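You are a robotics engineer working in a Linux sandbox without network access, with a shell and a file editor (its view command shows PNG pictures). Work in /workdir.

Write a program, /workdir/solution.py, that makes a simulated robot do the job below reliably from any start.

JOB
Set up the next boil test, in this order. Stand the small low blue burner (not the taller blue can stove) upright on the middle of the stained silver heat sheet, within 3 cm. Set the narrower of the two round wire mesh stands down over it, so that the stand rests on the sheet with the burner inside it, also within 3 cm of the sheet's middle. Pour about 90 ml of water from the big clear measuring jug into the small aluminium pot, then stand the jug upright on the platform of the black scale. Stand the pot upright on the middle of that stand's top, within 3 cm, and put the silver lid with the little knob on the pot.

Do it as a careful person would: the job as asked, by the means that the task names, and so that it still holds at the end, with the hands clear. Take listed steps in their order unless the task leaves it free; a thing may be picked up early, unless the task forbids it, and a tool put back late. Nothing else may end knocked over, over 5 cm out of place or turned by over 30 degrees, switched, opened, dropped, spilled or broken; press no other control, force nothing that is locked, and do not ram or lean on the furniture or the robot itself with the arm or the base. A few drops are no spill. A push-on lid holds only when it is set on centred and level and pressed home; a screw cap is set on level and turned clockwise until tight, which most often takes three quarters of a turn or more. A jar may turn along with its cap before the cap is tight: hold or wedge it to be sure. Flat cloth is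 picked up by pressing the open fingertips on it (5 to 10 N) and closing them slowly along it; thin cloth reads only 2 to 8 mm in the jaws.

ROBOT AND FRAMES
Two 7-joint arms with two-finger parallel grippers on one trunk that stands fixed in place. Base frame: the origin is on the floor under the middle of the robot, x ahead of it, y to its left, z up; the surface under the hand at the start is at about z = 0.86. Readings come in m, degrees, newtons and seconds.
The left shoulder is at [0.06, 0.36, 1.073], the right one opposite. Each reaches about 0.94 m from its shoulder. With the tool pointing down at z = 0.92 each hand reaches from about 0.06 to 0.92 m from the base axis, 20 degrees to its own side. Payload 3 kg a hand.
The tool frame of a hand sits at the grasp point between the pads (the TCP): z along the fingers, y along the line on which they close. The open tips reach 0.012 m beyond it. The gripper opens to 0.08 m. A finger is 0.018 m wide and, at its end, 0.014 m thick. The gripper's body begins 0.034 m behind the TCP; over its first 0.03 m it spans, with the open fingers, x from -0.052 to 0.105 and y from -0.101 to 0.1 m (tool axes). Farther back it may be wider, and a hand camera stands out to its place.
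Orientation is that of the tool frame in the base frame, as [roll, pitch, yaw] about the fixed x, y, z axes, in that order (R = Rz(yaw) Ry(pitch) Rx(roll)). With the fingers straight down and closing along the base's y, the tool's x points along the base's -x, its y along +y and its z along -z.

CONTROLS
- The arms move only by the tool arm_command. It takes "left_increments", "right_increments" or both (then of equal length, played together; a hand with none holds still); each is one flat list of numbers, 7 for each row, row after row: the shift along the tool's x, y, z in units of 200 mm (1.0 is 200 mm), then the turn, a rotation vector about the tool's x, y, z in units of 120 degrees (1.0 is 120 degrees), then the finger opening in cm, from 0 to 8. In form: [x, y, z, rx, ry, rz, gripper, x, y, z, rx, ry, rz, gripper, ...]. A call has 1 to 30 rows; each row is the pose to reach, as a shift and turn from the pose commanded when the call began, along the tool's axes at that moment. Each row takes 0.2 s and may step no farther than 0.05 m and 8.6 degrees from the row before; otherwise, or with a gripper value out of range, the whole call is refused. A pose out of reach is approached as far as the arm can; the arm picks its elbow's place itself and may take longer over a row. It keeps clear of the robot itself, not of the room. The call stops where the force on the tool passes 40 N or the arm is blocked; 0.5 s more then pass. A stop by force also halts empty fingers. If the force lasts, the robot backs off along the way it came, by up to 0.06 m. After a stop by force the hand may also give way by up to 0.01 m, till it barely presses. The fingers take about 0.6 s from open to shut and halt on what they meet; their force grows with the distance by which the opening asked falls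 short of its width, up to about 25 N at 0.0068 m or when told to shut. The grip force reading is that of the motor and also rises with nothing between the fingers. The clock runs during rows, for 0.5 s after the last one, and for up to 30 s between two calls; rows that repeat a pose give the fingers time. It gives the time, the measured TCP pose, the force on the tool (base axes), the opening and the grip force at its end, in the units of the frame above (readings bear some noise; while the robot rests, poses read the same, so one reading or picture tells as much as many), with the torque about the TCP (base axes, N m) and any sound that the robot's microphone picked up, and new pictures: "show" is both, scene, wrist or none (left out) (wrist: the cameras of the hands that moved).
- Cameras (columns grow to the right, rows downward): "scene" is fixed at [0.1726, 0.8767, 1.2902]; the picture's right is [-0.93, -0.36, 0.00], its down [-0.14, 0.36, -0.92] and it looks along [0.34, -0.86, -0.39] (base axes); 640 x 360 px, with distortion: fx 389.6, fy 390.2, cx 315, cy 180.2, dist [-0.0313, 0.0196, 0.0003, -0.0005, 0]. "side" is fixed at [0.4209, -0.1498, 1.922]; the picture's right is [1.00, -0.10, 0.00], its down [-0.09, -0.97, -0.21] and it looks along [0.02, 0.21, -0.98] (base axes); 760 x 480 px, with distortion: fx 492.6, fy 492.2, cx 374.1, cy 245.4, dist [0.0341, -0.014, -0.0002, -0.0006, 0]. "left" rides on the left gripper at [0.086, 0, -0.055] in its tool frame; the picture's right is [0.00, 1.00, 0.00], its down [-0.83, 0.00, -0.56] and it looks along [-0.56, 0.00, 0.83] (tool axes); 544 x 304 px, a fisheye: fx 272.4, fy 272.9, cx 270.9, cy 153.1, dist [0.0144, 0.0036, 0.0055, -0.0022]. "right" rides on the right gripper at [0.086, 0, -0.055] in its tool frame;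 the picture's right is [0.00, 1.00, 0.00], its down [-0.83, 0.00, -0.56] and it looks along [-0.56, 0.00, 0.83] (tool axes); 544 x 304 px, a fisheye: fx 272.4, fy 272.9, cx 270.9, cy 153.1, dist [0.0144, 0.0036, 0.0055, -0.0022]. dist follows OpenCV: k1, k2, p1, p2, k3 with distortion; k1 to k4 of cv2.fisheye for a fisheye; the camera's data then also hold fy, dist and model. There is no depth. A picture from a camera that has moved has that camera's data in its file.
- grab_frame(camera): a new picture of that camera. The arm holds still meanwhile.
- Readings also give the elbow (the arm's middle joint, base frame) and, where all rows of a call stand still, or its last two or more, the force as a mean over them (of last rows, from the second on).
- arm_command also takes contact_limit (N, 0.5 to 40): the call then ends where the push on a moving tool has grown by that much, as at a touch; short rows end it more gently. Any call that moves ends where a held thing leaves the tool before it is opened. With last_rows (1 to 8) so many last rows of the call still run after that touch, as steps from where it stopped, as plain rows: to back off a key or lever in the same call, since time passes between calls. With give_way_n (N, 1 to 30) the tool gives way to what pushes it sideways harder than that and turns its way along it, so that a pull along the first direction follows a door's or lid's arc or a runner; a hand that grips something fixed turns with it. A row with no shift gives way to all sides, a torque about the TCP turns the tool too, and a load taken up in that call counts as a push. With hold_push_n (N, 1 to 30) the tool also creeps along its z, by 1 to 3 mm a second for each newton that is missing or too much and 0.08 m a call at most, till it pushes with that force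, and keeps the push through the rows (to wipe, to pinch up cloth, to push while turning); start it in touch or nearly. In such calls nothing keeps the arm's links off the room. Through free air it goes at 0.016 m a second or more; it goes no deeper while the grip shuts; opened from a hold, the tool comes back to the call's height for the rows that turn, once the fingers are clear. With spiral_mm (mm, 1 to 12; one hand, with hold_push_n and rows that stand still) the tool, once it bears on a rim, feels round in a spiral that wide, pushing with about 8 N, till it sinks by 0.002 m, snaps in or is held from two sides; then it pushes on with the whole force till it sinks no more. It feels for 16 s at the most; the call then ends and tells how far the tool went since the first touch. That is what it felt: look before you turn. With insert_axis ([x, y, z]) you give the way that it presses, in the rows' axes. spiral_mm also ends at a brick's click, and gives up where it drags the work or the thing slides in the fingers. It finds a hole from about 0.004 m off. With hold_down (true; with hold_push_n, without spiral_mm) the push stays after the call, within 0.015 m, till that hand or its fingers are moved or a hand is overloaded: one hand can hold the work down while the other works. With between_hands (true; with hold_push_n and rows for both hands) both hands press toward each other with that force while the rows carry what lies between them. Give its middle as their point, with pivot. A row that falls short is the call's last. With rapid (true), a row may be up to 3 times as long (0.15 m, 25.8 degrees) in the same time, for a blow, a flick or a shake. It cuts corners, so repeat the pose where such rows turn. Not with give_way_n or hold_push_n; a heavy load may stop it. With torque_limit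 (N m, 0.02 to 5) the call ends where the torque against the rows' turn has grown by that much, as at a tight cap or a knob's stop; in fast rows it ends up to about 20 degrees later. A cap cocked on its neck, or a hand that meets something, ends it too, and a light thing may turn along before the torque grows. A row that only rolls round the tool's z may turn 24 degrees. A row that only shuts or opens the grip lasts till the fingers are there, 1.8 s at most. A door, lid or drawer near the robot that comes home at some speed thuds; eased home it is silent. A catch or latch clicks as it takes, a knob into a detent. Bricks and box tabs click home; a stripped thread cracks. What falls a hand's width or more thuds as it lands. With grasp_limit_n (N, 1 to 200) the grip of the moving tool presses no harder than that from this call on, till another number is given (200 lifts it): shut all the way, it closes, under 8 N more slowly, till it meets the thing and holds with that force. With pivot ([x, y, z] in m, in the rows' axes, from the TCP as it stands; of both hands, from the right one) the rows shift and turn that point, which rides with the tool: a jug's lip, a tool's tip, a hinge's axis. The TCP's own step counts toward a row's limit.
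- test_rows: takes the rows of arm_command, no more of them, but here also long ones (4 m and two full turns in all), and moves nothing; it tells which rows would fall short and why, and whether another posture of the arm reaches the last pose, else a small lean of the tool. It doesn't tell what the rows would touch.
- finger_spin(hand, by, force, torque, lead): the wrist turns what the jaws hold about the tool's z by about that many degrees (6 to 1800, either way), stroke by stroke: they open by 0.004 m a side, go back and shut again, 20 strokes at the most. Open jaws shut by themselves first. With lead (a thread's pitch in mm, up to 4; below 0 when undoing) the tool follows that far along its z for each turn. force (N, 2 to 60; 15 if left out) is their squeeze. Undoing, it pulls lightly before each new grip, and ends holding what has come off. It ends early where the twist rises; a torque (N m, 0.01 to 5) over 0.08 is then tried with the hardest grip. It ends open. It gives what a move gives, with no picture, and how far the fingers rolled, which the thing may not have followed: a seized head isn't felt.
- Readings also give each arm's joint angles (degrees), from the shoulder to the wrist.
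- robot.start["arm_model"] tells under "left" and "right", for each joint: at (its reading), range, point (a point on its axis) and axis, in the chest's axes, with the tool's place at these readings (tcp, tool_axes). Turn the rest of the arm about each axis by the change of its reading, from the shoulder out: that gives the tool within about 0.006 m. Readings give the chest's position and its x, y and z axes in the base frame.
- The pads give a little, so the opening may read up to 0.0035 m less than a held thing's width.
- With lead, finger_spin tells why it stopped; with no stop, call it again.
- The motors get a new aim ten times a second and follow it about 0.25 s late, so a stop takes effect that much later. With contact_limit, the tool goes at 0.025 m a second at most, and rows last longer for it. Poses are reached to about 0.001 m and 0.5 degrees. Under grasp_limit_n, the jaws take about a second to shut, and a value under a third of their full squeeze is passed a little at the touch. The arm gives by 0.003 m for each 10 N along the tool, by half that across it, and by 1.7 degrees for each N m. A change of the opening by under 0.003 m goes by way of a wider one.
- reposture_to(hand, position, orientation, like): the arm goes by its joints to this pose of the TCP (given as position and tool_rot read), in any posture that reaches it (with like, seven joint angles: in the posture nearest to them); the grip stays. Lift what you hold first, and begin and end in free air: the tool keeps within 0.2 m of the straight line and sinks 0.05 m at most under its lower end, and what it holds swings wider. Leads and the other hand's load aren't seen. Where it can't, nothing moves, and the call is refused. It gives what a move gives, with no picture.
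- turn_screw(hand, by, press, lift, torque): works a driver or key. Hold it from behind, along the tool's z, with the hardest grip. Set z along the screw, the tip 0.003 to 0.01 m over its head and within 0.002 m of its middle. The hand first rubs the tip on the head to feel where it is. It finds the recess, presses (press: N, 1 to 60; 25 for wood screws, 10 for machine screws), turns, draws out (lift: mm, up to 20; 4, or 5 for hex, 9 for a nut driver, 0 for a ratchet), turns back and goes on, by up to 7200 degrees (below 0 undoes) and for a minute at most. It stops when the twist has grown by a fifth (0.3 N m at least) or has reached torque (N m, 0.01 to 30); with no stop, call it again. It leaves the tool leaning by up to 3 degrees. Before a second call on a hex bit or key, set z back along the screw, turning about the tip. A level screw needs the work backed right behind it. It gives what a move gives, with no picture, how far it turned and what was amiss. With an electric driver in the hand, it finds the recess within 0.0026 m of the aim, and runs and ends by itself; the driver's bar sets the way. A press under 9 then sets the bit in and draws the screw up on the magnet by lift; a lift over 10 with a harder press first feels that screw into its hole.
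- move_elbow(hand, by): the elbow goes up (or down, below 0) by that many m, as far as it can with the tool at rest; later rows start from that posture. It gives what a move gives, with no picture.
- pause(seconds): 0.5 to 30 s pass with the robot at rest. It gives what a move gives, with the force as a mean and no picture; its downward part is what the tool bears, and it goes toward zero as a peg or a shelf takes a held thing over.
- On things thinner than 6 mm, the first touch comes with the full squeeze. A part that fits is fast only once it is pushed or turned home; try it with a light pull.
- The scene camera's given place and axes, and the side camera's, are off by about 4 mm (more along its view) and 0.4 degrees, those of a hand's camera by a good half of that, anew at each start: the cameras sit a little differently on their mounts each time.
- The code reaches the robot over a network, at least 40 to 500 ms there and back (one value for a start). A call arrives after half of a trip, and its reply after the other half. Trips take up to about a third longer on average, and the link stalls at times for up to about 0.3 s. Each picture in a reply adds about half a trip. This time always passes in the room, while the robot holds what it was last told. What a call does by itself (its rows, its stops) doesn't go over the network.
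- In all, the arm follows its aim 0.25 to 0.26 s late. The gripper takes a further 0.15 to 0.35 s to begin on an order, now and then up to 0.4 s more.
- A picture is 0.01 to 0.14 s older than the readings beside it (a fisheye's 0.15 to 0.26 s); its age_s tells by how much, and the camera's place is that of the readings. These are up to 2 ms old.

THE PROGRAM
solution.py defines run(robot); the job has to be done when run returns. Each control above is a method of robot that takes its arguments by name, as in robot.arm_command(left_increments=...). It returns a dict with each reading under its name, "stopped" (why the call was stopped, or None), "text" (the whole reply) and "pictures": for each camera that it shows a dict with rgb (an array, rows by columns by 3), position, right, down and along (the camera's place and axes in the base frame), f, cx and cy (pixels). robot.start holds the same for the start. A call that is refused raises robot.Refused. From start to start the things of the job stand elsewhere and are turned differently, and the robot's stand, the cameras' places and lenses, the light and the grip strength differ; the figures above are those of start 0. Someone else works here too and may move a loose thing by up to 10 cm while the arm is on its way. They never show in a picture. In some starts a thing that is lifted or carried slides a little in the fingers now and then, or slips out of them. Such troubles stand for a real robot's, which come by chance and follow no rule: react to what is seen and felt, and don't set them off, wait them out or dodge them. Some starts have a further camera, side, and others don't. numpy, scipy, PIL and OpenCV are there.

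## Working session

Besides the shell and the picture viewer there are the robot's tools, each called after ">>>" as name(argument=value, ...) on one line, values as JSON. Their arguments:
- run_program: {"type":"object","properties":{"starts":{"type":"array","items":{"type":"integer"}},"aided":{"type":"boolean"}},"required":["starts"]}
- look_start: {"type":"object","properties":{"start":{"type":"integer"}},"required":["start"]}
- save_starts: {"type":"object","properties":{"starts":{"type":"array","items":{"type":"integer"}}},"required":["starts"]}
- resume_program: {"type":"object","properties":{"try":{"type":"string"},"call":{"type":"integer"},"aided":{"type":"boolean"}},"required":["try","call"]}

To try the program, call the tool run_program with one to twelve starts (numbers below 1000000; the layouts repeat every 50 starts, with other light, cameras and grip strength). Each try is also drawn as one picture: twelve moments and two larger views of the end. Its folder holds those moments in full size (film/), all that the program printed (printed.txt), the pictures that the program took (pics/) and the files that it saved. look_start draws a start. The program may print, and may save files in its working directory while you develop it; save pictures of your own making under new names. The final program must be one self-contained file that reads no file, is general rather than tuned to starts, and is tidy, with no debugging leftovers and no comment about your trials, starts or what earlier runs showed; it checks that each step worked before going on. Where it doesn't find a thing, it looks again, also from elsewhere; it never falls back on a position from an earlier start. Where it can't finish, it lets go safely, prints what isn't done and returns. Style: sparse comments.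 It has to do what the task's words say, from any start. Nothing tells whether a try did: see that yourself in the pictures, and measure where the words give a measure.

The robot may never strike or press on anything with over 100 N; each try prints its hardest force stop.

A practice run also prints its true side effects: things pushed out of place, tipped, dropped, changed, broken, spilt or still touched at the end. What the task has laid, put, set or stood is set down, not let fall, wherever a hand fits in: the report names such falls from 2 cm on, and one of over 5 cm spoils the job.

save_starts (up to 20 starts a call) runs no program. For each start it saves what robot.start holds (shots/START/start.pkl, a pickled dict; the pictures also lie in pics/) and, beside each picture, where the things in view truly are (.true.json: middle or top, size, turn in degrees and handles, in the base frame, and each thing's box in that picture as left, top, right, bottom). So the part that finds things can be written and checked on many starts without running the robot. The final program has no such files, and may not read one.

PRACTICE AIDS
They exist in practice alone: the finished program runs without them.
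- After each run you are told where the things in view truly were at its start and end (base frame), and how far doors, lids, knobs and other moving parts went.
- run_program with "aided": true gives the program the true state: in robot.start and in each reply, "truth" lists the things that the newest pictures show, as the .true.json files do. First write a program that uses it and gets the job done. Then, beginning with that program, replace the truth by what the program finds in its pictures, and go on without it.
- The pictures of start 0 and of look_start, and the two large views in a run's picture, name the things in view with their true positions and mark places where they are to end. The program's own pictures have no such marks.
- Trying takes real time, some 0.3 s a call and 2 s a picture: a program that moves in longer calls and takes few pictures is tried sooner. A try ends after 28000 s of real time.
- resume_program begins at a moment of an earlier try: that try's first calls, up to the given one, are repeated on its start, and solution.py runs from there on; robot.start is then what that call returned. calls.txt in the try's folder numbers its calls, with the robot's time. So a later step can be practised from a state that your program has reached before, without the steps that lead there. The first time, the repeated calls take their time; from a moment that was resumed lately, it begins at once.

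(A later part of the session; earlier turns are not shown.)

>>> run_program(starts=[51,52,53,55,64,65,70,71,72,73,74,84], aided=true)

```text
start 51: the program ran to its end; ended at 376 s after 168 calls; force stops 23, the hardest at 60 N; side effects: none; picture: runs/025_start51/film.png
truly, at the start (base frame, m): small blue burner middle [0.43, 0.164, 0.871], turned 127.0 degrees; aluminium heat sheet middle [0.744, 0.179, 0.861], turned -90.0 degrees; small mesh pot stand middle [0.789, 0.218, 0.88], turned -62.0 degrees; water jug middle [0.453, -0.018, 0.932], turned 64.0 degrees; aluminium pot middle [0.761, 0.113, 0.891], turned -90.0 degrees; scale platform top [0.562, -0.27, 0.878], turned -90.0 degrees; small mesh pot stand top top [0.789, 0.218, 0.898], turned -90.0 degrees; aluminium pot lid middle [0.42, 0.322, 0.87], turned -145.0 degrees; black digital scale middle [0.54, -0.27, 0.869], turned -90.0 degrees; scale power button middle [0.482, -0.227, 0.876], slid to -0.0 (shut 0.0, open 0.002); enamel mug middle [0.75, -0.32, 0.9], turned -120.0 degrees; white bottle cap middle [0.79, -0.195, 0.867], turned -90.0 degrees; scale tare button middle [0.482, -0.313, 0.876], slid to -0.0 (shut 0.0, open 0.002); teaspoon middle [0.655, -0.35, 0.867], turned -87.0 degrees; thermometer probe middle [0.906, 0.072, 0.981], turned -90.0 degrees; kit bin lid middle [0.988, -0.075, 1.023], turned to -0.0 degrees (shut 0.0, open 110.0)
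truly, at the end (base frame, m): small blue burner middle [0.745, 0.184, 0.873], turned 128.0 degrees; aluminium heat sheet middle [0.744, 0.179, 0.861], turned -90.0 degrees; small mesh pot stand middle [0.809, 0.221, 0.88], turned -65.0 degrees; water jug middle [0.455, -0.029, 0.932], turned 60.0 degrees; aluminium pot middle [0.652, -0.057, 0.889], turned -89.0 degrees; scale platform top [0.562, -0.27, 0.878], turned -90.0 degrees; small mesh pot stand top top [0.809, 0.221, 0.898], turned -93.0 degrees; aluminium pot lid middle [0.42, 0.322, 0.87], turned -145.0 degrees; scale tare button middle [0.482, -0.313, 0.876], slid to -0.0 (shut 0.0, open 0.002); scale power button middle [0.482, -0.227, 0.876], slid to -0.0 (shut 0.0, open 0.002); black digital scale middle [0.54, -0.27, 0.869], turned -90.0 degrees; teaspoon middle [0.655, -0.35, 0.867], turned -87.0 degrees; sponge middle [0.69, -0.515, 0.876]
truly, parts that move: scale power button slides from 0 (shut) to 2 (open) mm: -0 at the start, -0 to -0 on the way, -0 at the end; scale tare button slides from 0 (shut) to 2 (open) mm: -0 at the start, -0 to -0 on the way, -0 at the end; kit bin lid turns from 0 (shut) to 110 (open) degrees: -0 at the start, -0 to -0 on the way, -0 at the end; thermometer power button slides from 0 (shut) to 2 (open) mm: -0 at the start, -0 to -0 on the way, -0 at the end
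and): the force on the tool passed its limit at 40 N (the readings are from after the stop); the commanded pose is now the measured one
Trying again: the left arm stopped: stopped in row 4 (left hand): the force on the tool passed its limit at 58 N (the readings are from after the stop); the commanded pose is now the measured one
Trying again: the left arm stopped: stopped in row 4 (left hand): the force on the tool passed its limit at 50 N (the readings are from after the stop); the commanded pose is now the measured one
Trying again: the left arm stopped: stopped in row 4 (left hand): the force on the tool passed its limit at 53 N (the readings are from after the stop); the commanded pose is now the measured one
Trying again: the left arm stopped: stopped in row 4 (left hand): the force on the tool passed its limit at 44 N (the readings are from after the stop); the commanded pose is now the measured one
Trying again: the left arm stopped: stopped in row 4 (left hand): the force on the tool passed its limit at 60 N (the readings are from after the stop); the commanded pose is now the measured one
Trying again: the left arm stopped: stopped in row 4 (left hand): the force on the tool passed its limit at 49 N (the readings are from after the stop); the commanded pose is now the measured one
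Trying again: the left arm stopped: stopped in row 3 (left hand): the force on the tool passed its limit at 40 N (the readings are from after the stop); the commanded pose is now the measured one
Trying again: the left arm stopped: stopped in row 4 (left hand): the force on the tool passed its limit at 51 N (the readings are from after the stop); the commanded pose is now the measured one
Trying again: the left arm stopped: stopped in row 4 (left hand): the force on the tool passed its limit at 42 N (the readings are from after the stop); the commanded pose is now the measured one
Trying again: the stand is not where it was
Trying again: the stand is not where it was
Stopped: too many attempts failed
Not done: the stand over the burner; the water in the pot; the jug on the scale; the pot on the stand; the lid on the pot; finding the stand again
Water poured, by weight: 0 ml
376/969 end water 0.0 setbacks ['the pot has moved ', 'the left arm stopped: stopped in row 4 (left hand): the forc', 'the left arm stopped: stopped in row 4 (left hand): the forc', 'the left arm stopped: stopped in row 4 (left hand): the forc', 'the left arm stopped: stopped in row 4 (left hand): t

start 52: the program ran to its end; ended at 685 s after 214 calls; force stops 0; side effects: none; picture: runs/025_start52/film.png
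truly, at the start (base frame, m): small blue burner middle [0.481, 0.351, 0.871], turned -38.0 degrees; aluminium heat sheet middle [0.694, 0.18, 0.861], turned -90.0 degrees; small mesh pot stand middle [0.739, 0.218, 0.88], turned -62.0 degrees; water jug middle [0.422, -0.027, 0.932], turned 11.0 degrees; aluminium pot middle [0.711, 0.113, 0.891], turned -90.0 degrees; scale platform top [0.512, -0.27, 0.878], turned -90.0 degrees; small mesh pot stand top top [0.739, 0.218, 0.898], turned -90.0 degrees; aluminium pot lid middle [0.452, 0.143, 0.87], turned 34.0 degrees; scale power button middle [0.432, -0.227, 0.876], slid to -0.0 (shut 0.0, open 0.002); black digital scale middle [0.49, -0.27, 0.869], turned -90.0 degrees; square mesh trivet middle [0.695, 0.445, 0.861], turned -82.0 degrees; scale tare button middle [0.432, -0.313, 0.876], slid to -0.0 (shut 0.0, open 0.002); flat brown burner middle [0.815, 0.285, 0.867], turned -30.0 degrees; small measuring cup middle [0.795, 0.455, 0.88], turned -70.0 degrees; thermometer probe middle [0.856, 0.072, 0.981], turned -90.0 degrees; green fuel cap middle [0.875, 0.535, 0.984], turned -75.0 degrees
truly, at the end (base frame, m): small blue burner middle [0.686, 0.178, 0.873], turned -48.0 degrees; aluminium heat sheet middle [0.694, 0.18, 0.861], turned -90.0 degrees; small mesh pot stand middle [0.687, 0.18, 0.88], turned -62.0 degrees; water jug middle [0.512, -0.257, 0.95], turned 86.0 degrees; aluminium pot middle [0.69, 0.173, 0.928], turned -130.0 degrees; scale platform top [0.512, -0.27, 0.878], turned -90.0 degrees; small mesh pot stand top top [0.687, 0.18, 0.898], turned -90.0 degrees; aluminium pot lid middle [0.686, 0.176, 0.966], turned 34.0 degrees; scale tare button middle [0.432, -0.313, 0.876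], slid to -0.0 (shut 0.0, open 0.002); scale power button middle [0.432, -0.227, 0.876], slid to -0.0 (shut 0.0, open 0.002); black digital scale middle [0.49, -0.27, 0.869], turned -90.0 degrees; teaspoon middle [0.605, -0.35, 0.867], turned -87.0 degrees; sponge middle [0.64, -0.515, 0.876]; square mesh trivet middle [0.695, 0.445, 0.861], turned -82.0 degrees; enamel mug middle [0.7, -0.32, 0.9], turned -120.0 degrees
truly, parts that move: scale power button slides from 0 (shut) to 2 (open) mm: -0 at the start, -0 to -0 on the way, -0 at the end; scale tare button slides from 0 (shut) to 2 (open) mm: -0 at the start, -0 to -0 on the way, -0 at the end; lighter trigger slides from 0 (shut) to 3 (open) mm: -0 at the start, -0 to -0 on the way, -0 at the end; stopwatch start button slides from 0 (shut) to 2 (open) mm: -0 at the start, -0 to -0 on the way, -0 at the end; kit bin lid turns from 0 (shut) to 110 (open) degrees: -0 at the start, -0 to -0 on the way, -0 at the end
Trying again: the burner has moved
The boil test is set up.
Water poured, by weight: 88 ml
685/1757 end water 87.8 setbacks ['the burner has moved ']

start 53: the program ran to its end; ended at 668 s after 225 calls; force stops 0; side effects: none; picture: runs/025_start53/film.png
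truly, at the start (base frame, m): small blue burner middle [0.405, 0.108, 0.871], turned -33.0 degrees; aluminium heat sheet middle [0.694, 0.179, 0.861], turned -90.0 degrees; small mesh pot stand middle [0.739, 0.218, 0.88], turned -62.0 degrees; water jug middle [0.403, -0.089, 0.932], turned -64.0 degrees; aluminium pot middle [0.711, 0.113, 0.891], turned -90.0 degrees; scale platform top [0.512, -0.27, 0.878], turned -90.0 degrees; small mesh pot stand top top [0.739, 0.218, 0.898], turned -90.0 degrees; aluminium pot lid middle [0.436, 0.477, 0.87], turned -109.0 degrees; scale power button middle [0.432, -0.227, 0.876], slid to -0.0 (shut 0.0, open 0.002); black digital scale middle [0.49, -0.27, 0.869], turned -90.0 degrees; square mesh trivet middle [0.695, 0.445, 0.861], turned -82.0 degrees; scale tare button middle [0.432, -0.313, 0.876], slid to -0.0 (shut 0.0, open 0.002); thermometer probe middle [0.856, 0.072, 0.981], turned -90.0 degrees; white bottle cap middle [0.74, -0.195, 0.867], turned -90.0 degrees; flat brown burner middle [0.815, 0.285, 0.867], turned -30.0 degrees; enamel mug middle [0.7, -0.32, 0.9], turned -120.0 degrees
truly, at the end (base frame, m): small blue burner middle [0.685, 0.173, 0.873], turned -17.0 degrees; aluminium heat sheet middle [0.694, 0.179, 0.861], turned -90.0 degrees; small mesh pot stand middle [0.684, 0.175, 0.88], turned -64.0 degrees; water jug middle [0.507, -0.259, 0.95], turned 129.0 degrees; aluminium pot middle [0.688, 0.172, 0.928], turned -102.0 degrees; scale platform top [0.512, -0.27, 0.878], turned -90.0 degrees; small mesh pot stand top top [0.684, 0.175, 0.898], turned -92.0 degrees; aluminium pot lid middle [0.683, 0.173, 0.966], turned -109.0 degrees; scale tare button middle [0.432, -0.313,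 0.876], slid to -0.0 (shut 0.0, open 0.002); scale power button middle [0.432, -0.227, 0.876], slid to -0.0 (shut 0.0, open 0.002); black digital scale middle [0.49, -0.27, 0.869], turned -90.0 degrees; teaspoon middle [0.605, -0.35, 0.867], turned -87.0 degrees; sponge middle [0.64, -0.515, 0.876]; lighter trigger middle [0.617, 0.64, 0.881], slid to -0.0 (shut 0.0, open 0.003); square mesh trivet middle [0.695, 0.445, 0.861], turned -82.0 degrees
truly, parts that move: scale power button slides from 0 (shut) to 2 (open) mm: -0 at the start, -0 to -0 on the way, -0 at the end; scale tare button slides from 0 (shut) to 2 (open) mm: -0 at the start, -0 to -0 on the way, -0 at the end; lighter trigger slides from 0 (shut) to 3 (open) mm: -0 at the start, -0 to -0 on the way, -0 at the end; stopwatch start button slides from 0 (shut) to 2 (open) mm: -0 at the start, -0 to -0 on the way, -0 at the end; stopwatch reset button slides from 0 (shut) to 2 (open) mm: -0 at the start, -0 to -0 on the way, -0 at the end
Trying again: the pot has moved
The boil test is set up.
Water poured, by weight: 92 ml
668/1843 end water 92.1 setbacks ['the pot has moved ']

start 55: the program ran to its end; ended at 697 s after 233 calls; force stops 0; side effects: none; picture: runs/025_start55/film.png
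truly, at the start (base frame, m): small blue burner middle [0.299, 0.206, 0.871], turned -141.0 degrees; aluminium heat sheet middle [0.644, 0.229, 0.861], turned -90.0 degrees; small mesh pot stand middle [0.689, 0.268, 0.88], turned -62.0 degrees; water jug middle [0.405, -0.025, 0.932], turned 60.0 degrees; aluminium pot middle [0.661, 0.163, 0.891], turned -90.0 degrees; scale platform top [0.462, -0.22, 0.878], turned -90.0 degrees; small mesh pot stand top top [0.689, 0.268, 0.898], turned -90.0 degrees; aluminium pot lid middle [0.447, 0.401, 0.87], turned -19.0 degrees; white bottle cap middle [0.69, -0.145, 0.867], turned -90.0 degrees; thermometer probe middle [0.806, 0.122, 0.981], turned -90.0 degrees; kit bin lid middle [0.888, -0.025, 1.023], turned to -0.0 degrees (shut 0.0, open 110.0); enamel mug middle [0.65, -0.27, 0.9], turned -120.0 degrees; thermometer power button middle [0.797, -0.185, 0.888], slid to -0.0 (shut 0.0, open 0.002); black digital scale middle [0.44, -0.22, 0.869], turned -90.0 degrees; braided probe lead middle [0.813, 0.112, 0.937]; dark weighing dish middle [0.804, 0.018, 0.875], turned -90.0 degrees
truly, at the end (base frame, m): small blue burner middle [0.635, 0.23, 0.873], turned -126.0 degrees; aluminium heat sheet middle [0.644, 0.229, 0.861], turned -90.0 degrees; small mesh pot stand middle [0.633, 0.236, 0.88], turned -62.0 degrees; water jug middle [0.456, -0.204, 0.95], turned 108.0 degrees; aluminium pot middle [0.638, 0.227, 0.928], turned -135.0 degrees; scale platform top [0.462, -0.22, 0.878], turned -90.0 degrees; small mesh pot stand top top [0.633, 0.236, 0.898], turned -90.0 degrees; aluminium pot lid middle [0.634, 0.231, 0.966], turned -19.0 degrees; scale tare button middle [0.382, -0.263, 0.876], slid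 to -0.0 (shut 0.0, open 0.002); black digital scale middle [0.44, -0.22, 0.869], turned -90.0 degrees; teaspoon middle [0.555, -0.3, 0.867], turned -87.0 degrees; sponge middle [0.59, -0.465, 0.876]; scale power button middle [0.382, -0.177, 0.876], slid to -0.0 (shut 0.0, open 0.002); square mesh trivet middle [0.645, 0.495, 0.861], turned -82.0 degrees; enamel mug middle [0.65, -0.27, 0.9], turned -120.0 degrees; steel tea infuser middle [0.7, -0.385, 0.912], turned -90.0 degrees
truly, parts that move: kit bin lid turns from 0 (shut) to 110 (open) degrees: -0 at the start, -0 to -0 on the way, -0 at the end; thermometer power button slides from 0 (shut) to 2 (open) mm: -0 at the start, -0 to -0 on the way, -0 at the end; scale power button slides from 0 (shut) to 2 (open) mm: -0 at the start, -0 to -0 on the way, -0 at the end; scale tare button slides from 0 (shut) to 2 (open) mm: -0 at the start, -0 to -0 on the way, -0 at the end; lighter trigger slides from 0 (shut) to 3 (open) mm: -0 at the start, -0 to -0 on the way, -0 at the end; stopwatch start button slides from 0 (shut) to 2 (open) mm: -0 at the start, -0 to -0 on the way, -0 at the end
The boil test is set up.
Water poured, by weight: 91 ml
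697/1856 end water 91.4 setbacks []

start 64: the program ran to its end; ended at 629 s after 217 calls; force stops 0; side effects: none; picture: runs/025_start64/film.png
truly, at the start (base frame, m): small blue burner middle [0.445, 0.298, 0.871], turned 120.0 degrees; aluminium heat sheet middle [0.744, 0.229, 0.861], turned -90.0 degrees; small mesh pot stand middle [0.789, 0.268, 0.88], turned -62.0 degrees; water jug middle [0.529, -0.069, 0.932], turned -175.0 degrees; aluminium pot middle [0.761, 0.163, 0.891], turned -90.0 degrees; scale platform top [0.562, -0.22, 0.878], turned -90.0 degrees; small mesh pot stand top top [0.789, 0.268, 0.898], turned -90.0 degrees; aluminium pot lid middle [0.403, 0.461, 0.87], turned -93.0 degrees; scale power button middle [0.482, -0.177, 0.876], slid to -0.0 (shut 0.0, open 0.002); black digital scale middle [0.54, -0.22, 0.869], turned -90.0 degrees; scale tare button middle [0.482, -0.263, 0.876], slid to -0.0 (shut 0.0, open 0.002); enamel mug middle [0.75, -0.27, 0.9], turned -120.0 degrees; teaspoon middle [0.655, -0.3, 0.867], turned -87.0 degrees; white bottle cap middle [0.79, -0.145, 0.867], turned -90.0 degrees
truly, at the end (base frame, m): small blue burner middle [0.736, 0.228, 0.873], turned 120.0 degrees; aluminium heat sheet middle [0.744, 0.229, 0.861], turned -90.0 degrees; small mesh pot stand middle [0.735, 0.229, 0.88], turned -63.0 degrees; water jug middle [0.561, -0.204, 0.95], turned 96.0 degrees; aluminium pot middle [0.742, 0.223, 0.928], turned -129.0 degrees; scale platform top [0.562, -0.22, 0.878], turned -90.0 degrees; small mesh pot stand top top [0.735, 0.229, 0.898], turned -91.0 degrees; aluminium pot lid middle [0.738, 0.227, 0.966], turned -94.0 degrees; scale tare button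 middle [0.482, -0.263, 0.876], slid to -0.0 (shut 0.0, open 0.002); scale power button middle [0.482, -0.177, 0.876], slid to -0.0 (shut 0.0, open 0.002); black digital scale middle [0.54, -0.22, 0.869], turned -90.0 degrees; teaspoon middle [0.655, -0.3, 0.867], turned -87.0 degrees; sponge middle [0.69, -0.465, 0.876]
truly, parts that move: scale power button slides from 0 (shut) to 2 (open) mm: -0 at the start, -0 to -0 on the way, -0 at the end; scale tare button slides from 0 (shut) to 2 (open) mm: -0 at the start, -0 to -0 on the way, -0 at the end; thermometer power button slides from 0 (shut) to 2 (open) mm: -0 at the start, -0 to -0 on the way, -0 at the end; lighter trigger slides from 0 (shut) to 3 (open) mm: -0 at the start, -0 to -0 on the way, -0 at the end; stopwatch start button slides from 0 (shut) to 2 (open) mm: -0 at the start, -0 to -0 on the way, -0 at the end
The boil test is set up.
Water poured, by weight: 92 ml
629/1708 end water 92.4 setbacks []

start 65: the program ran to its end; ended at 613 s after 212 calls; force stops 0; side effects: none; picture: runs/025_start65/film.png
truly, at the start (base frame, m): small blue burner middle [0.419, 0.292, 0.871], turned -127.0 degrees; aluminium heat sheet middle [0.694, 0.179, 0.861], turned -90.0 degrees; small mesh pot stand middle [0.739, 0.218, 0.88], turned -62.0 degrees; water jug middle [0.439, -0.107, 0.932], turned 18.0 degrees; aluminium pot middle [0.711, 0.113, 0.891], turned -90.0 degrees; scale platform top [0.512, -0.27, 0.878], turned -90.0 degrees; small mesh pot stand top top [0.739, 0.218, 0.898], turned -90.0 degrees; aluminium pot lid middle [0.394, 0.088, 0.87], turned -127.0 degrees; thermometer probe middle [0.856, 0.072, 0.981], turned -90.0 degrees; scale power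 button middle [0.432, -0.227, 0.876], slid to -0.0 (shut 0.0, open 0.002); white bottle cap middle [0.74, -0.195, 0.867], turned -90.0 degrees; black digital scale middle [0.49, -0.27, 0.869], turned -90.0 degrees; enamel mug middle [0.7, -0.32, 0.9], turned -120.0 degrees; kit bin lid middle [0.938, -0.075, 1.023], turned to -0.0 degrees (shut 0.0, open 110.0); scale tare button middle [0.432, -0.313, 0.876], slid to -0.0 (shut 0.0, open 0.002); square mesh trivet middle [0.695, 0.445, 0.861], turned -82.0 degrees
truly, at the end (base frame, m): small blue burner middle [0.684, 0.177, 0.873], turned -128.0 degrees; aluminium heat sheet middle [0.694, 0.179, 0.861], turned -90.0 degrees; small mesh pot stand middle [0.684, 0.179, 0.88], turned -62.0 degrees; water jug middle [0.511, -0.256, 0.95], turned 86.0 degrees; aluminium pot middle [0.689, 0.178, 0.928], turned -101.0 degrees; scale platform top [0.512, -0.27, 0.878], turned -90.0 degrees; small mesh pot stand top top [0.684, 0.179, 0.898], turned -90.0 degrees; aluminium pot lid middle [0.684, 0.179, 0.966], turned -126.0 degrees; scale tare button middle [0.432, -0.313, 0.876], slid to -0.0 (shut 0.0, open 0.002); scale power button middle [0.432, -0.227, 0.876], slid to -0.0 (shut 0.0, open 0.002); black digital scale middle [0.49, -0.27, 0.869], turned -90.0 degrees; teaspoon middle [0.605, -0.35, 0.867], turned -87.0 degrees; sponge middle [0.64, -0.515, 0.876]; lighter trigger middle [0.617, 0.64, 0.881], slid to -0.0 (shut 0.0, open 0.003)
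truly, parts that move: scale power button slides from 0 (shut) to 2 (open) mm: -0 at the start, -0 to -0 on the way, -0 at the end; kit bin lid turns from 0 (shut) to 110 (open) degrees: -0 at the start, -0 to -0 on the way, -0 at the end; scale tare button slides from 0 (shut) to 2 (open) mm: -0 at the start, -0 to -0 on the way, -0 at the end; lighter trigger slides from 0 (shut) to 3 (open) mm: -0 at the start, -0 to -0 on the way, -0 at the end
The boil test is set up.
Water poured, by weight: 87 ml
613/1719 end water 87.0 setbacks []

start 70: the program ran to its end; ended at 645 s after 210 calls; force stops 0; side effects: none; picture: runs/025_start70/film.png
truly, at the start (base frame, m): small blue burner middle [0.348, 0.07, 0.871], turned -178.0 degrees; aluminium heat sheet middle [0.644, 0.179, 0.861], turned -90.0 degrees; small mesh pot stand middle [0.689, 0.218, 0.88], turned -62.0 degrees; water jug middle [0.386, -0.1, 0.932], turned -160.0 degrees; aluminium pot middle [0.661, 0.113, 0.891], turned -90.0 degrees; scale platform top [0.462, -0.27, 0.878], turned -90.0 degrees; small mesh pot stand top top [0.689, 0.218, 0.898], turned -90.0 degrees; aluminium pot lid middle [0.31, 0.21, 0.87], turned 144.0 degrees; enamel mug middle [0.65, -0.32, 0.9], turned -120.0 degrees; white bottle cap middle [0.69, -0.195, 0.867], turned -90.0 degrees; kit bin lid middle [0.888, -0.075, 1.023], turned to -0.0 degrees (shut 0.0, open 110.0); lid middle [0.86, -0.35, 0.967], turned -100.0 degrees; thermometer power button middle [0.797, -0.235, 0.888], slid to -0.0 (shut 0.0, open 0.002); thermometer unit button middle [0.797, -0.265, 0.888], slid to -0.0 (shut 0.0, open 0.002); yellow digital thermometer middle [0.815, -0.243, 0.873], turned -90.0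 degrees; teaspoon middle [0.555, -0.35, 0.867], turned -87.0 degrees
truly, at the end (base frame, m): small blue burner middle [0.637, 0.182, 0.873], turned -148.0 degrees; aluminium heat sheet middle [0.644, 0.179, 0.861], turned -90.0 degrees; small mesh pot stand middle [0.636, 0.186, 0.88], turned -63.0 degrees; water jug middle [0.46, -0.255, 0.95], turned 96.0 degrees; aluminium pot middle [0.642, 0.183, 0.928], turned -90.0 degrees; scale platform top [0.462, -0.27, 0.878], turned -90.0 degrees; small mesh pot stand top top [0.636, 0.186, 0.898], turned -91.0 degrees; aluminium pot lid middle [0.637, 0.183, 0.966], turned 144.0 degrees; scale tare button middle [0.382, -0.313, 0.876], slid to -0.0 (shut 0.0, open 0.002); black digital scale middle [0.44, -0.27, 0.869], turned -90.0 degrees; scale power button middle [0.382, -0.227, 0.876], slid to -0.0 (shut 0.0, open 0.002); teaspoon middle [0.555, -0.35, 0.867], turned -87.0 degrees; sponge middle [0.59, -0.515, 0.876]; lighter trigger middle [0.567, 0.64, 0.881], slid to -0.0 (shut 0.0, open 0.003); enamel mug middle [0.65, -0.32, 0.9], turned -120.0 degrees; square mesh trivet middle [0.645, 0.445, 0.861], turned -82.0 degrees
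truly, parts that move: kit bin lid turns from 0 (shut) to 110 (open) degrees: -0 at the start, -0 to -0 on the way, -0 at the end; thermometer power button slides from 0 (shut) to 2 (open) mm: -0 at the start, -0 to -0 on the way, -0 at the end; thermometer unit button slides from 0 (shut) to 2 (open) mm: -0 at the start, -0 to -0 on the way, -0 at the end; scale power button slides from 0 (shut) to 2 (open) mm: -0 at the start, -0 to -0 on the way, -0 at the end; scale tare button slides from 0 (shut) to 2 (open) mm: -0 at the start, -0 to -0 on the way, -0 at the end; lighter trigger slides from 0 (shut) to 3 (open) mm: -0 at the start, -0 to -0 on the way, -0 at the end
The boil test is set up.
Water poured, by weight: 92 ml
645/1729 end water 91.7 setbacks []

start 71: the program ran to its end; ended at 680 s after 213 calls; force stops 0; side effects: none; picture: runs/025_start71/film.png
truly, at the start (base frame, m): small blue burner middle [0.355, 0.279, 0.871], turned 80.0 degrees; aluminium heat sheet middle [0.694, 0.229, 0.861], turned -90.0 degrees; small mesh pot stand middle [0.739, 0.268, 0.88], turned -62.0 degrees; water jug middle [0.415, 0.089, 0.932], turned -94.0 degrees; aluminium pot middle [0.711, 0.163, 0.891], turned -90.0 degrees; scale platform top [0.512, -0.22, 0.878], turned -90.0 degrees; small mesh pot stand top top [0.739, 0.268, 0.898], turned -90.0 degrees; aluminium pot lid middle [0.514, 0.395, 0.87], turned 3.0 degrees; scale power button middle [0.432, -0.177, 0.876], slid to -0.0 (shut 0.0, open 0.002); black digital scale middle [0.49, -0.22, 0.869], turned -90.0 degrees; white bottle cap middle [0.74, -0.145, 0.867], turned -90.0 degrees; enamel mug middle [0.7, -0.27, 0.9], turned -120.0 degrees; scale tare button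 middle [0.432, -0.263, 0.876], slid to -0.0 (shut 0.0, open 0.002); teaspoon middle [0.605, -0.3, 0.867], turned -87.0 degrees; thermometer probe middle [0.856, 0.122, 0.981], turned -90.0 degrees; kit bin lid middle [0.938, -0.025, 1.023], turned to -0.0 degrees (shut 0.0, open 110.0)
truly, at the end (base frame, m): small blue burner middle [0.686, 0.228, 0.873], turned 83.0 degrees; aluminium heat sheet middle [0.694, 0.229, 0.861], turned -90.0 degrees; small mesh pot stand middle [0.685, 0.229, 0.88], turned -62.0 degrees; water jug middle [0.511, -0.205, 0.95], turned 86.0 degrees; aluminium pot middle [0.691, 0.228, 0.928], turned -94.0 degrees; scale platform top [0.512, -0.22, 0.878], turned -90.0 degrees; small mesh pot stand top top [0.685, 0.229, 0.898], turned -90.0 degrees; aluminium pot lid middle [0.686, 0.228, 0.966], turned 2.0 degrees; scale tare button middle [0.432, -0.263, 0.876], slid to -0.0 (shut 0.0, open 0.002); black digital scale middle [0.49, -0.22, 0.869], turned -90.0 degrees; scale power button middle [0.432, -0.177, 0.876], slid to -0.0 (shut 0.0, open 0.002); teaspoon middle [0.605, -0.3, 0.867], turned -87.0 degrees; sponge middle [0.64, -0.465, 0.876]
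truly, parts that move: scale power button slides from 0 (shut) to 2 (open) mm: -0 at the start, -0 to -0 on the way, -0 at the end; scale tare button slides from 0 (shut) to 2 (open) mm: -0 at the start, -0 to -0 on the way, -0 at the end; kit bin lid turns from 0 (shut) to 110 (open) degrees: -0 at the start, -0 to -0 on the way, -0 at the end; lighter trigger slides from 0 (shut) to 3 (open) mm: -0 at the start, -0 to -0 on the way, -0 at the end; stopwatch start button slides from 0 (shut) to 2 (open) mm: -0 at the start, -0 to -0 on the way, -0 at the end
Trying again: the pot has moved
The boil test is set up.
Water poured, by weight: 88 ml
680/1804 end water 88.2 setbacks ['the pot has moved ']

start 72: the program ran to its end; ended at 714 s after 231 calls; force stops 0; side effects: none; picture: runs/025_start72/film.png
truly, at the start (base frame, m): small blue burner middle [0.248, 0.128, 0.871], turned 56.0 degrees; aluminium heat sheet middle [0.594, 0.08, 0.861], turned -90.0 degrees; small mesh pot stand middle [0.639, 0.118, 0.88], turned -62.0 degrees; water jug middle [0.36, -0.07, 0.932], turned -81.0 degrees; aluminium pot middle [0.611, 0.013, 0.891], turned -90.0 degrees; scale platform top [0.412, -0.37, 0.878], turned -90.0 degrees; small mesh pot stand top top [0.639, 0.118, 0.898], turned -90.0 degrees; aluminium pot lid middle [0.398, 0.222, 0.87], turned -179.0 degrees; thermometer probe middle [0.756, -0.028, 0.981], turned -90.0 degrees; white bottle cap middle [0.64, -0.295, 0.867], turned -90.0 degrees; scale power button middle [0.332, -0.327, 0.876], slid to -0.0 (shut 0.0, open 0.002); kit bin lid middle [0.839, -0.175, 1.023], turned to -0.0 degrees (shut 0.0, open 110.0); black digital scale middle [0.39, -0.37, 0.869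], turned -90.0 degrees; square mesh trivet middle [0.595, 0.345, 0.861], turned -82.0 degrees; clear water bottle middle [0.752, -0.021, 0.958], turned -90.0 degrees; braided probe lead middle [0.763, -0.038, 0.937]
truly, at the end (base frame, m): small blue burner middle [0.584, 0.077, 0.873], turned 56.0 degrees; aluminium heat sheet middle [0.594, 0.08, 0.861], turned -90.0 degrees; small mesh pot stand middle [0.583, 0.078, 0.88], turned -66.0 degrees; water jug middle [0.412, -0.356, 0.95], turned 91.0 degrees; aluminium pot middle [0.588, 0.075, 0.928], turned -120.0 degrees; scale platform top [0.412, -0.37, 0.878], turned -90.0 degrees; small mesh pot stand top top [0.583, 0.078, 0.898], turned -94.0 degrees; aluminium pot lid middle [0.583, 0.078, 0.966], turned -179.0 degrees; scale tare button middle [0.332, -0.413, 0.876], slid to -0.0 (shut 0.0, open 0.002); black digital scale middle [0.39, -0.37, 0.869], turned -90.0 degrees; scale power button middle [0.332, -0.327, 0.876], slid to -0.0 (shut 0.0, open 0.002); teaspoon middle [0.505, -0.45, 0.867], turned -87.0 degrees; lighter trigger middle [0.517, 0.54, 0.881], slid to -0.0 (shut 0.0, open 0.003); green long lighter middle [0.519, 0.513, 0.87], turned -86.0 degrees; enamel mug middle [0.6, -0.42, 0.9], turned -120.0 degrees; square mesh trivet middle [0.595, 0.345, 0.861], turned -82.0 degrees
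truly, parts that move: scale power button slides from 0 (shut) to 2 (open) mm: -0 at the start, -0 to -0 on the way, -0 at the end; kit bin lid turns from 0 (shut) to 110 (open) degrees: -0 at the start, -0 to -0 on the way, -0 at the end; scale tare button slides from 0 (shut) to 2 (open) mm: -0 at the start, -0 to -0 on the way, -0 at the end; lighter trigger slides from 0 (shut) to 3 (open) mm: -0 at the start, -0 to -0 on the way, -0 at the end; stopwatch start button slides from 0 (shut) to 2 (open) mm: -0 at the start, -0 to -0 on the way, -0 at the end; stopwatch reset button slides from 0 (shut) to 2 (open) mm: -0 at the start, -0 to -0 on the way, -0 at the end
Trying again: the stand is not where it was
Trying again: the stand is not where it was
The boil test is set up.
Water poured, by weight: 94 ml
714/1813 end water 93.8 setbacks ['the stand is not where it was ', 'the stand is not where it was ']

start 73: the program ran to its end; ended at 675 s after 206 calls; force stops 0; side effects: none; picture: runs/025_start73/film.png
truly, at the start (base frame, m): small blue burner middle [0.357, 0.262, 0.871], turned 85.0 degrees; aluminium heat sheet middle [0.644, 0.229, 0.861], turned -90.0 degrees; small mesh pot stand middle [0.689, 0.268, 0.88], turned -62.0 degrees; water jug middle [0.376, 0.046, 0.932], turned -107.0 degrees; aluminium pot middle [0.661, 0.163, 0.891], turned -90.0 degrees; scale platform top [0.462, -0.22, 0.878], turned -90.0 degrees; small mesh pot stand top top [0.689, 0.268, 0.898], turned -90.0 degrees; aluminium pot lid middle [0.404, 0.469, 0.87], turned 50.0 degrees; square mesh trivet middle [0.645, 0.495, 0.861], turned -82.0 degrees; lighter trigger middle [0.567, 0.69, 0.881], slid to -0.0 (shut 0.0, open 0.003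); thermometer probe middle [0.806, 0.122, 0.981], turned -90.0 degrees; green long lighter middle [0.569, 0.663, 0.87], turned -86.0 degrees; small measuring cup middle [0.745, 0.505, 0.88], turned -70.0 degrees; kit bin lid middle [0.888, -0.025, 1.023], turned to -0.0 degrees (shut 0.0, open 110.0); white bottle cap middle [0.69, -0.145, 0.867], turned -90.0 degrees; green fuel cap middle [0.825, 0.585, 0.984], turned -75.0 degrees
truly, at the end (base frame, m): small blue burner middle [0.635, 0.228, 0.873], turned 84.0 degrees; aluminium heat sheet middle [0.644, 0.229, 0.861], turned -90.0 degrees; small mesh pot stand middle [0.635, 0.232, 0.88], turned -62.0 degrees; water jug middle [0.461, -0.205, 0.95], turned 91.0 degrees; aluminium pot middle [0.639, 0.23, 0.928], turned -90.0 degrees; scale platform top [0.462, -0.22, 0.878], turned -90.0 degrees; small mesh pot stand top top [0.635, 0.232, 0.898], turned -90.0 degrees; aluminium pot lid middle [0.634, 0.23, 0.966], turned 47.0 degrees; scale tare button middle [0.382, -0.263, 0.876], slid to -0.0 (shut 0.0, open 0.002); black digital scale middle [0.44, -0.22, 0.869], turned -90.0 degrees; teaspoon middle [0.555, -0.3, 0.867], turned -87.0 degrees; sponge middle [0.59, -0.465, 0.876]; scale power button middle [0.382, -0.177, 0.876], slid to -0.0 (shut 0.0, open 0.002); square mesh trivet middle [0.645, 0.495, 0.861], turned -82.0 degrees; enamel mug middle [0.65, -0.27, 0.9], turned -120.0 degrees; steel tea infuser middle [0.7, -0.385, 0.912], turned -90.0 degrees
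truly, parts that move: lighter trigger slides from 0 (shut) to 3 (open) mm: -0 at the start, -0 to -0 on the way, -0 at the end; kit bin lid turns from 0 (shut) to 110 (open) degrees: -0 at the start, -0 to -0 on the way, -0 at the end; scale power button slides from 0 (shut) to 2 (open) mm: -0 at the start, -0 to -0 on the way, -0 at the end; scale tare button slides from 0 (shut) to 2 (open) mm: -0 at the start, -0 to -0 on the way, -0 at the end; stopwatch start button slides from 0 (shut) to 2 (open) mm: -0 at the start, -0 to -0 on the way, -0 at the end; stopwatch reset button slides from 0 (shut) to 2 (open) mm: -0 at the start, -0 to -0 on the way, -0 at the end
The boil test is set up.
Water poured, by weight: 85 ml
674/1841 end water 85.3 setbacks []

start 74: the program ran to its end; ended at 635 s after 227 calls; force stops 0; side effects: none; picture: runs/025_start74/film.png
truly, at the start (base frame, m): small blue burner middle [0.47, 0.196, 0.871], turned -48.0 degrees; aluminium heat sheet middle [0.644, 0.179, 0.861], turned -90.0 degrees; small mesh pot stand middle [0.689, 0.218, 0.88], turned -62.0 degrees; water jug middle [0.391, -0.043, 0.932], turned 3.0 degrees; aluminium pot middle [0.661, 0.113, 0.891], turned -90.0 degrees; scale platform top [0.462, -0.27, 0.878], turned -90.0 degrees; small mesh pot stand top top [0.689, 0.218, 0.898], turned -90.0 degrees; aluminium pot lid middle [0.304, 0.277, 0.87], turned -139.0 degrees; scale power button middle [0.382, -0.227, 0.876], slid to -0.0 (shut 0.0, open 0.002); black digital scale middle [0.44, -0.27, 0.869], turned -90.0 degrees; enamel mug middle [0.65, -0.32, 0.9], turned -120.0 degrees; white bottle cap middle [0.69, -0.195, 0.867], turned -90.0 degrees; scale tare button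 middle [0.382, -0.313, 0.876], slid to -0.0 (shut 0.0, open 0.002); square mesh trivet middle [0.645, 0.445, 0.861], turned -82.0 degrees; thermometer probe middle [0.806, 0.072, 0.981], turned -90.0 degrees; teaspoon middle [0.555, -0.35, 0.867], turned -87.0 degrees
truly, at the end (base frame, m): small blue burner middle [0.636, 0.176, 0.873], turned -47.0 degrees; aluminium heat sheet middle [0.644, 0.179, 0.861], turned -90.0 degrees; small mesh pot stand middle [0.634, 0.178, 0.88], turned -62.0 degrees; water jug middle [0.459, -0.254, 0.95], turned 96.0 degrees; aluminium pot middle [0.639, 0.178, 0.928], turned -89.0 degrees; scale platform top [0.462, -0.27, 0.878], turned -90.0 degrees; small mesh pot stand top top [0.634, 0.177, 0.898], turned -90.0 degrees; aluminium pot lid middle [0.633, 0.178, 0.966], turned -139.0 degrees; scale tare button middle [0.382, -0.313, 0.876], slid to -0.0 (shut 0.0, open 0.002); black digital scale middle [0.44, -0.27, 0.869], turned -90.0 degrees; scale power button middle [0.382, -0.227, 0.876], slid to -0.0 (shut 0.0, open 0.002); teaspoon middle [0.555, -0.35, 0.867], turned -87.0 degrees; sponge middle [0.59, -0.515, 0.876]; enamel mug middle [0.65, -0.32, 0.9], turned -120.0 degrees; square mesh trivet middle [0.645, 0.445, 0.861], turned -82.0 degrees; green long lighter middle [0.569, 0.613, 0.87], turned -86.0 degrees
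truly, parts that move: scale power button slides from 0 (shut) to 2 (open) mm: -0 at the start, -0 to -0 on the way, -0 at the end; scale tare button slides from 0 (shut) to 2 (open) mm: -0 at the start, -0 to -0 on the way, -0 at the end; lighter trigger slides from 0 (shut) to 3 (open) mm: -0 at the start, -0 to -0 on the way, -0 at the end; kit bin lid turns from 0 (shut) to 110 (open) degrees: -0 at the start, -0 to -0 on the way, -0 at the end
The boil test is set up.
Water poured, by weight: 97 ml
635/1710 end water 96.8 setbacks []

start 84: the program ran to its end; ended at 617 s after 211 calls; force stops 0; side effects: none; picture: runs/025_start84/film.png
truly, at the start (base frame, m): small blue burner middle [0.473, 0.028, 0.871], turned -6.0 degrees; aluminium heat sheet middle [0.644, 0.179, 0.861], turned -90.0 degrees; small mesh pot stand middle [0.689, 0.218, 0.88], turned -62.0 degrees; water jug middle [0.336, -0.005, 0.932], turned 72.0 degrees; aluminium pot middle [0.661, 0.113, 0.891], turned -90.0 degrees; scale platform top [0.462, -0.27, 0.878], turned -90.0 degrees; small mesh pot stand top top [0.689, 0.218, 0.898], turned -90.0 degrees; aluminium pot lid middle [0.457, 0.198, 0.87], turned -77.0 degrees; thermometer probe middle [0.806, 0.072, 0.981], turned -90.0 degrees; square mesh trivet middle [0.645, 0.445, 0.861], turned -82.0 degrees; black digital scale middle [0.44, -0.27, 0.869], turned -90.0 degrees; flat brown burner middle [0.765, 0.285, 0.867], turned -30.0 degrees; scale power button middle [0.382, -0.227, 0.876], slid to -0.0 (shut 0.0, open 0.002); small measuring cup middle [0.745, 0.455, 0.88], turned -70.0 degrees; enamel mug middle [0.65, -0.32, 0.9], turned -120.0 degrees; green fuel cap middle [0.825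, 0.535, 0.984], turned -75.0 degrees
truly, at the end (base frame, m): small blue burner middle [0.636, 0.177, 0.873], turned -146.0 degrees; aluminium heat sheet middle [0.644, 0.179, 0.861], turned -90.0 degrees; small mesh pot stand middle [0.635, 0.182, 0.88], turned -62.0 degrees; water jug middle [0.46, -0.256, 0.95], turned 96.0 degrees; aluminium pot middle [0.64, 0.179, 0.928], turned -89.0 degrees; scale platform top [0.462, -0.27, 0.878], turned -90.0 degrees; small mesh pot stand top top [0.635, 0.182, 0.898], turned -90.0 degrees; aluminium pot lid middle [0.634, 0.179, 0.966], turned -77.0 degrees; scale tare button middle [0.382, -0.313, 0.876], slid to -0.0 (shut 0.0, open 0.002); black digital scale middle [0.44, -0.27, 0.869], turned -90.0 degrees; scale power button middle [0.382, -0.227, 0.876], slid to -0.0 (shut 0.0, open 0.002); teaspoon middle [0.555, -0.35, 0.867], turned -87.0 degrees; sponge middle [0.59, -0.515, 0.876]; enamel mug middle [0.65, -0.32, 0.9], turned -120.0 degrees; square mesh trivet middle [0.645, 0.445, 0.861], turned -82.0 degrees; green long lighter middle [0.569, 0.613, 0.87], turned -86.0 degrees
truly, parts that move: scale power button slides from 0 (shut) to 2 (open) mm: -0 at the start, -0 to -0 on the way, -0 at the end; scale tare button slides from 0 (shut) to 2 (open) mm: -0 at the start, -0 to -0 on the way, -0 at the end; lighter trigger slides from 0 (shut) to 3 (open) mm: -0 at the start, -0 to -0 on the way, -0 at the end; kit bin lid turns from 0 (shut) to 110 (open) degrees: -0 at the start, -0 to -0 on the way, -0 at the end
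Trying again: the pot has moved
The boil test is set up.
Water poured, by weight: 93 ml
617/1724 end water 93.3 setbacks ['the pot has moved ']
```

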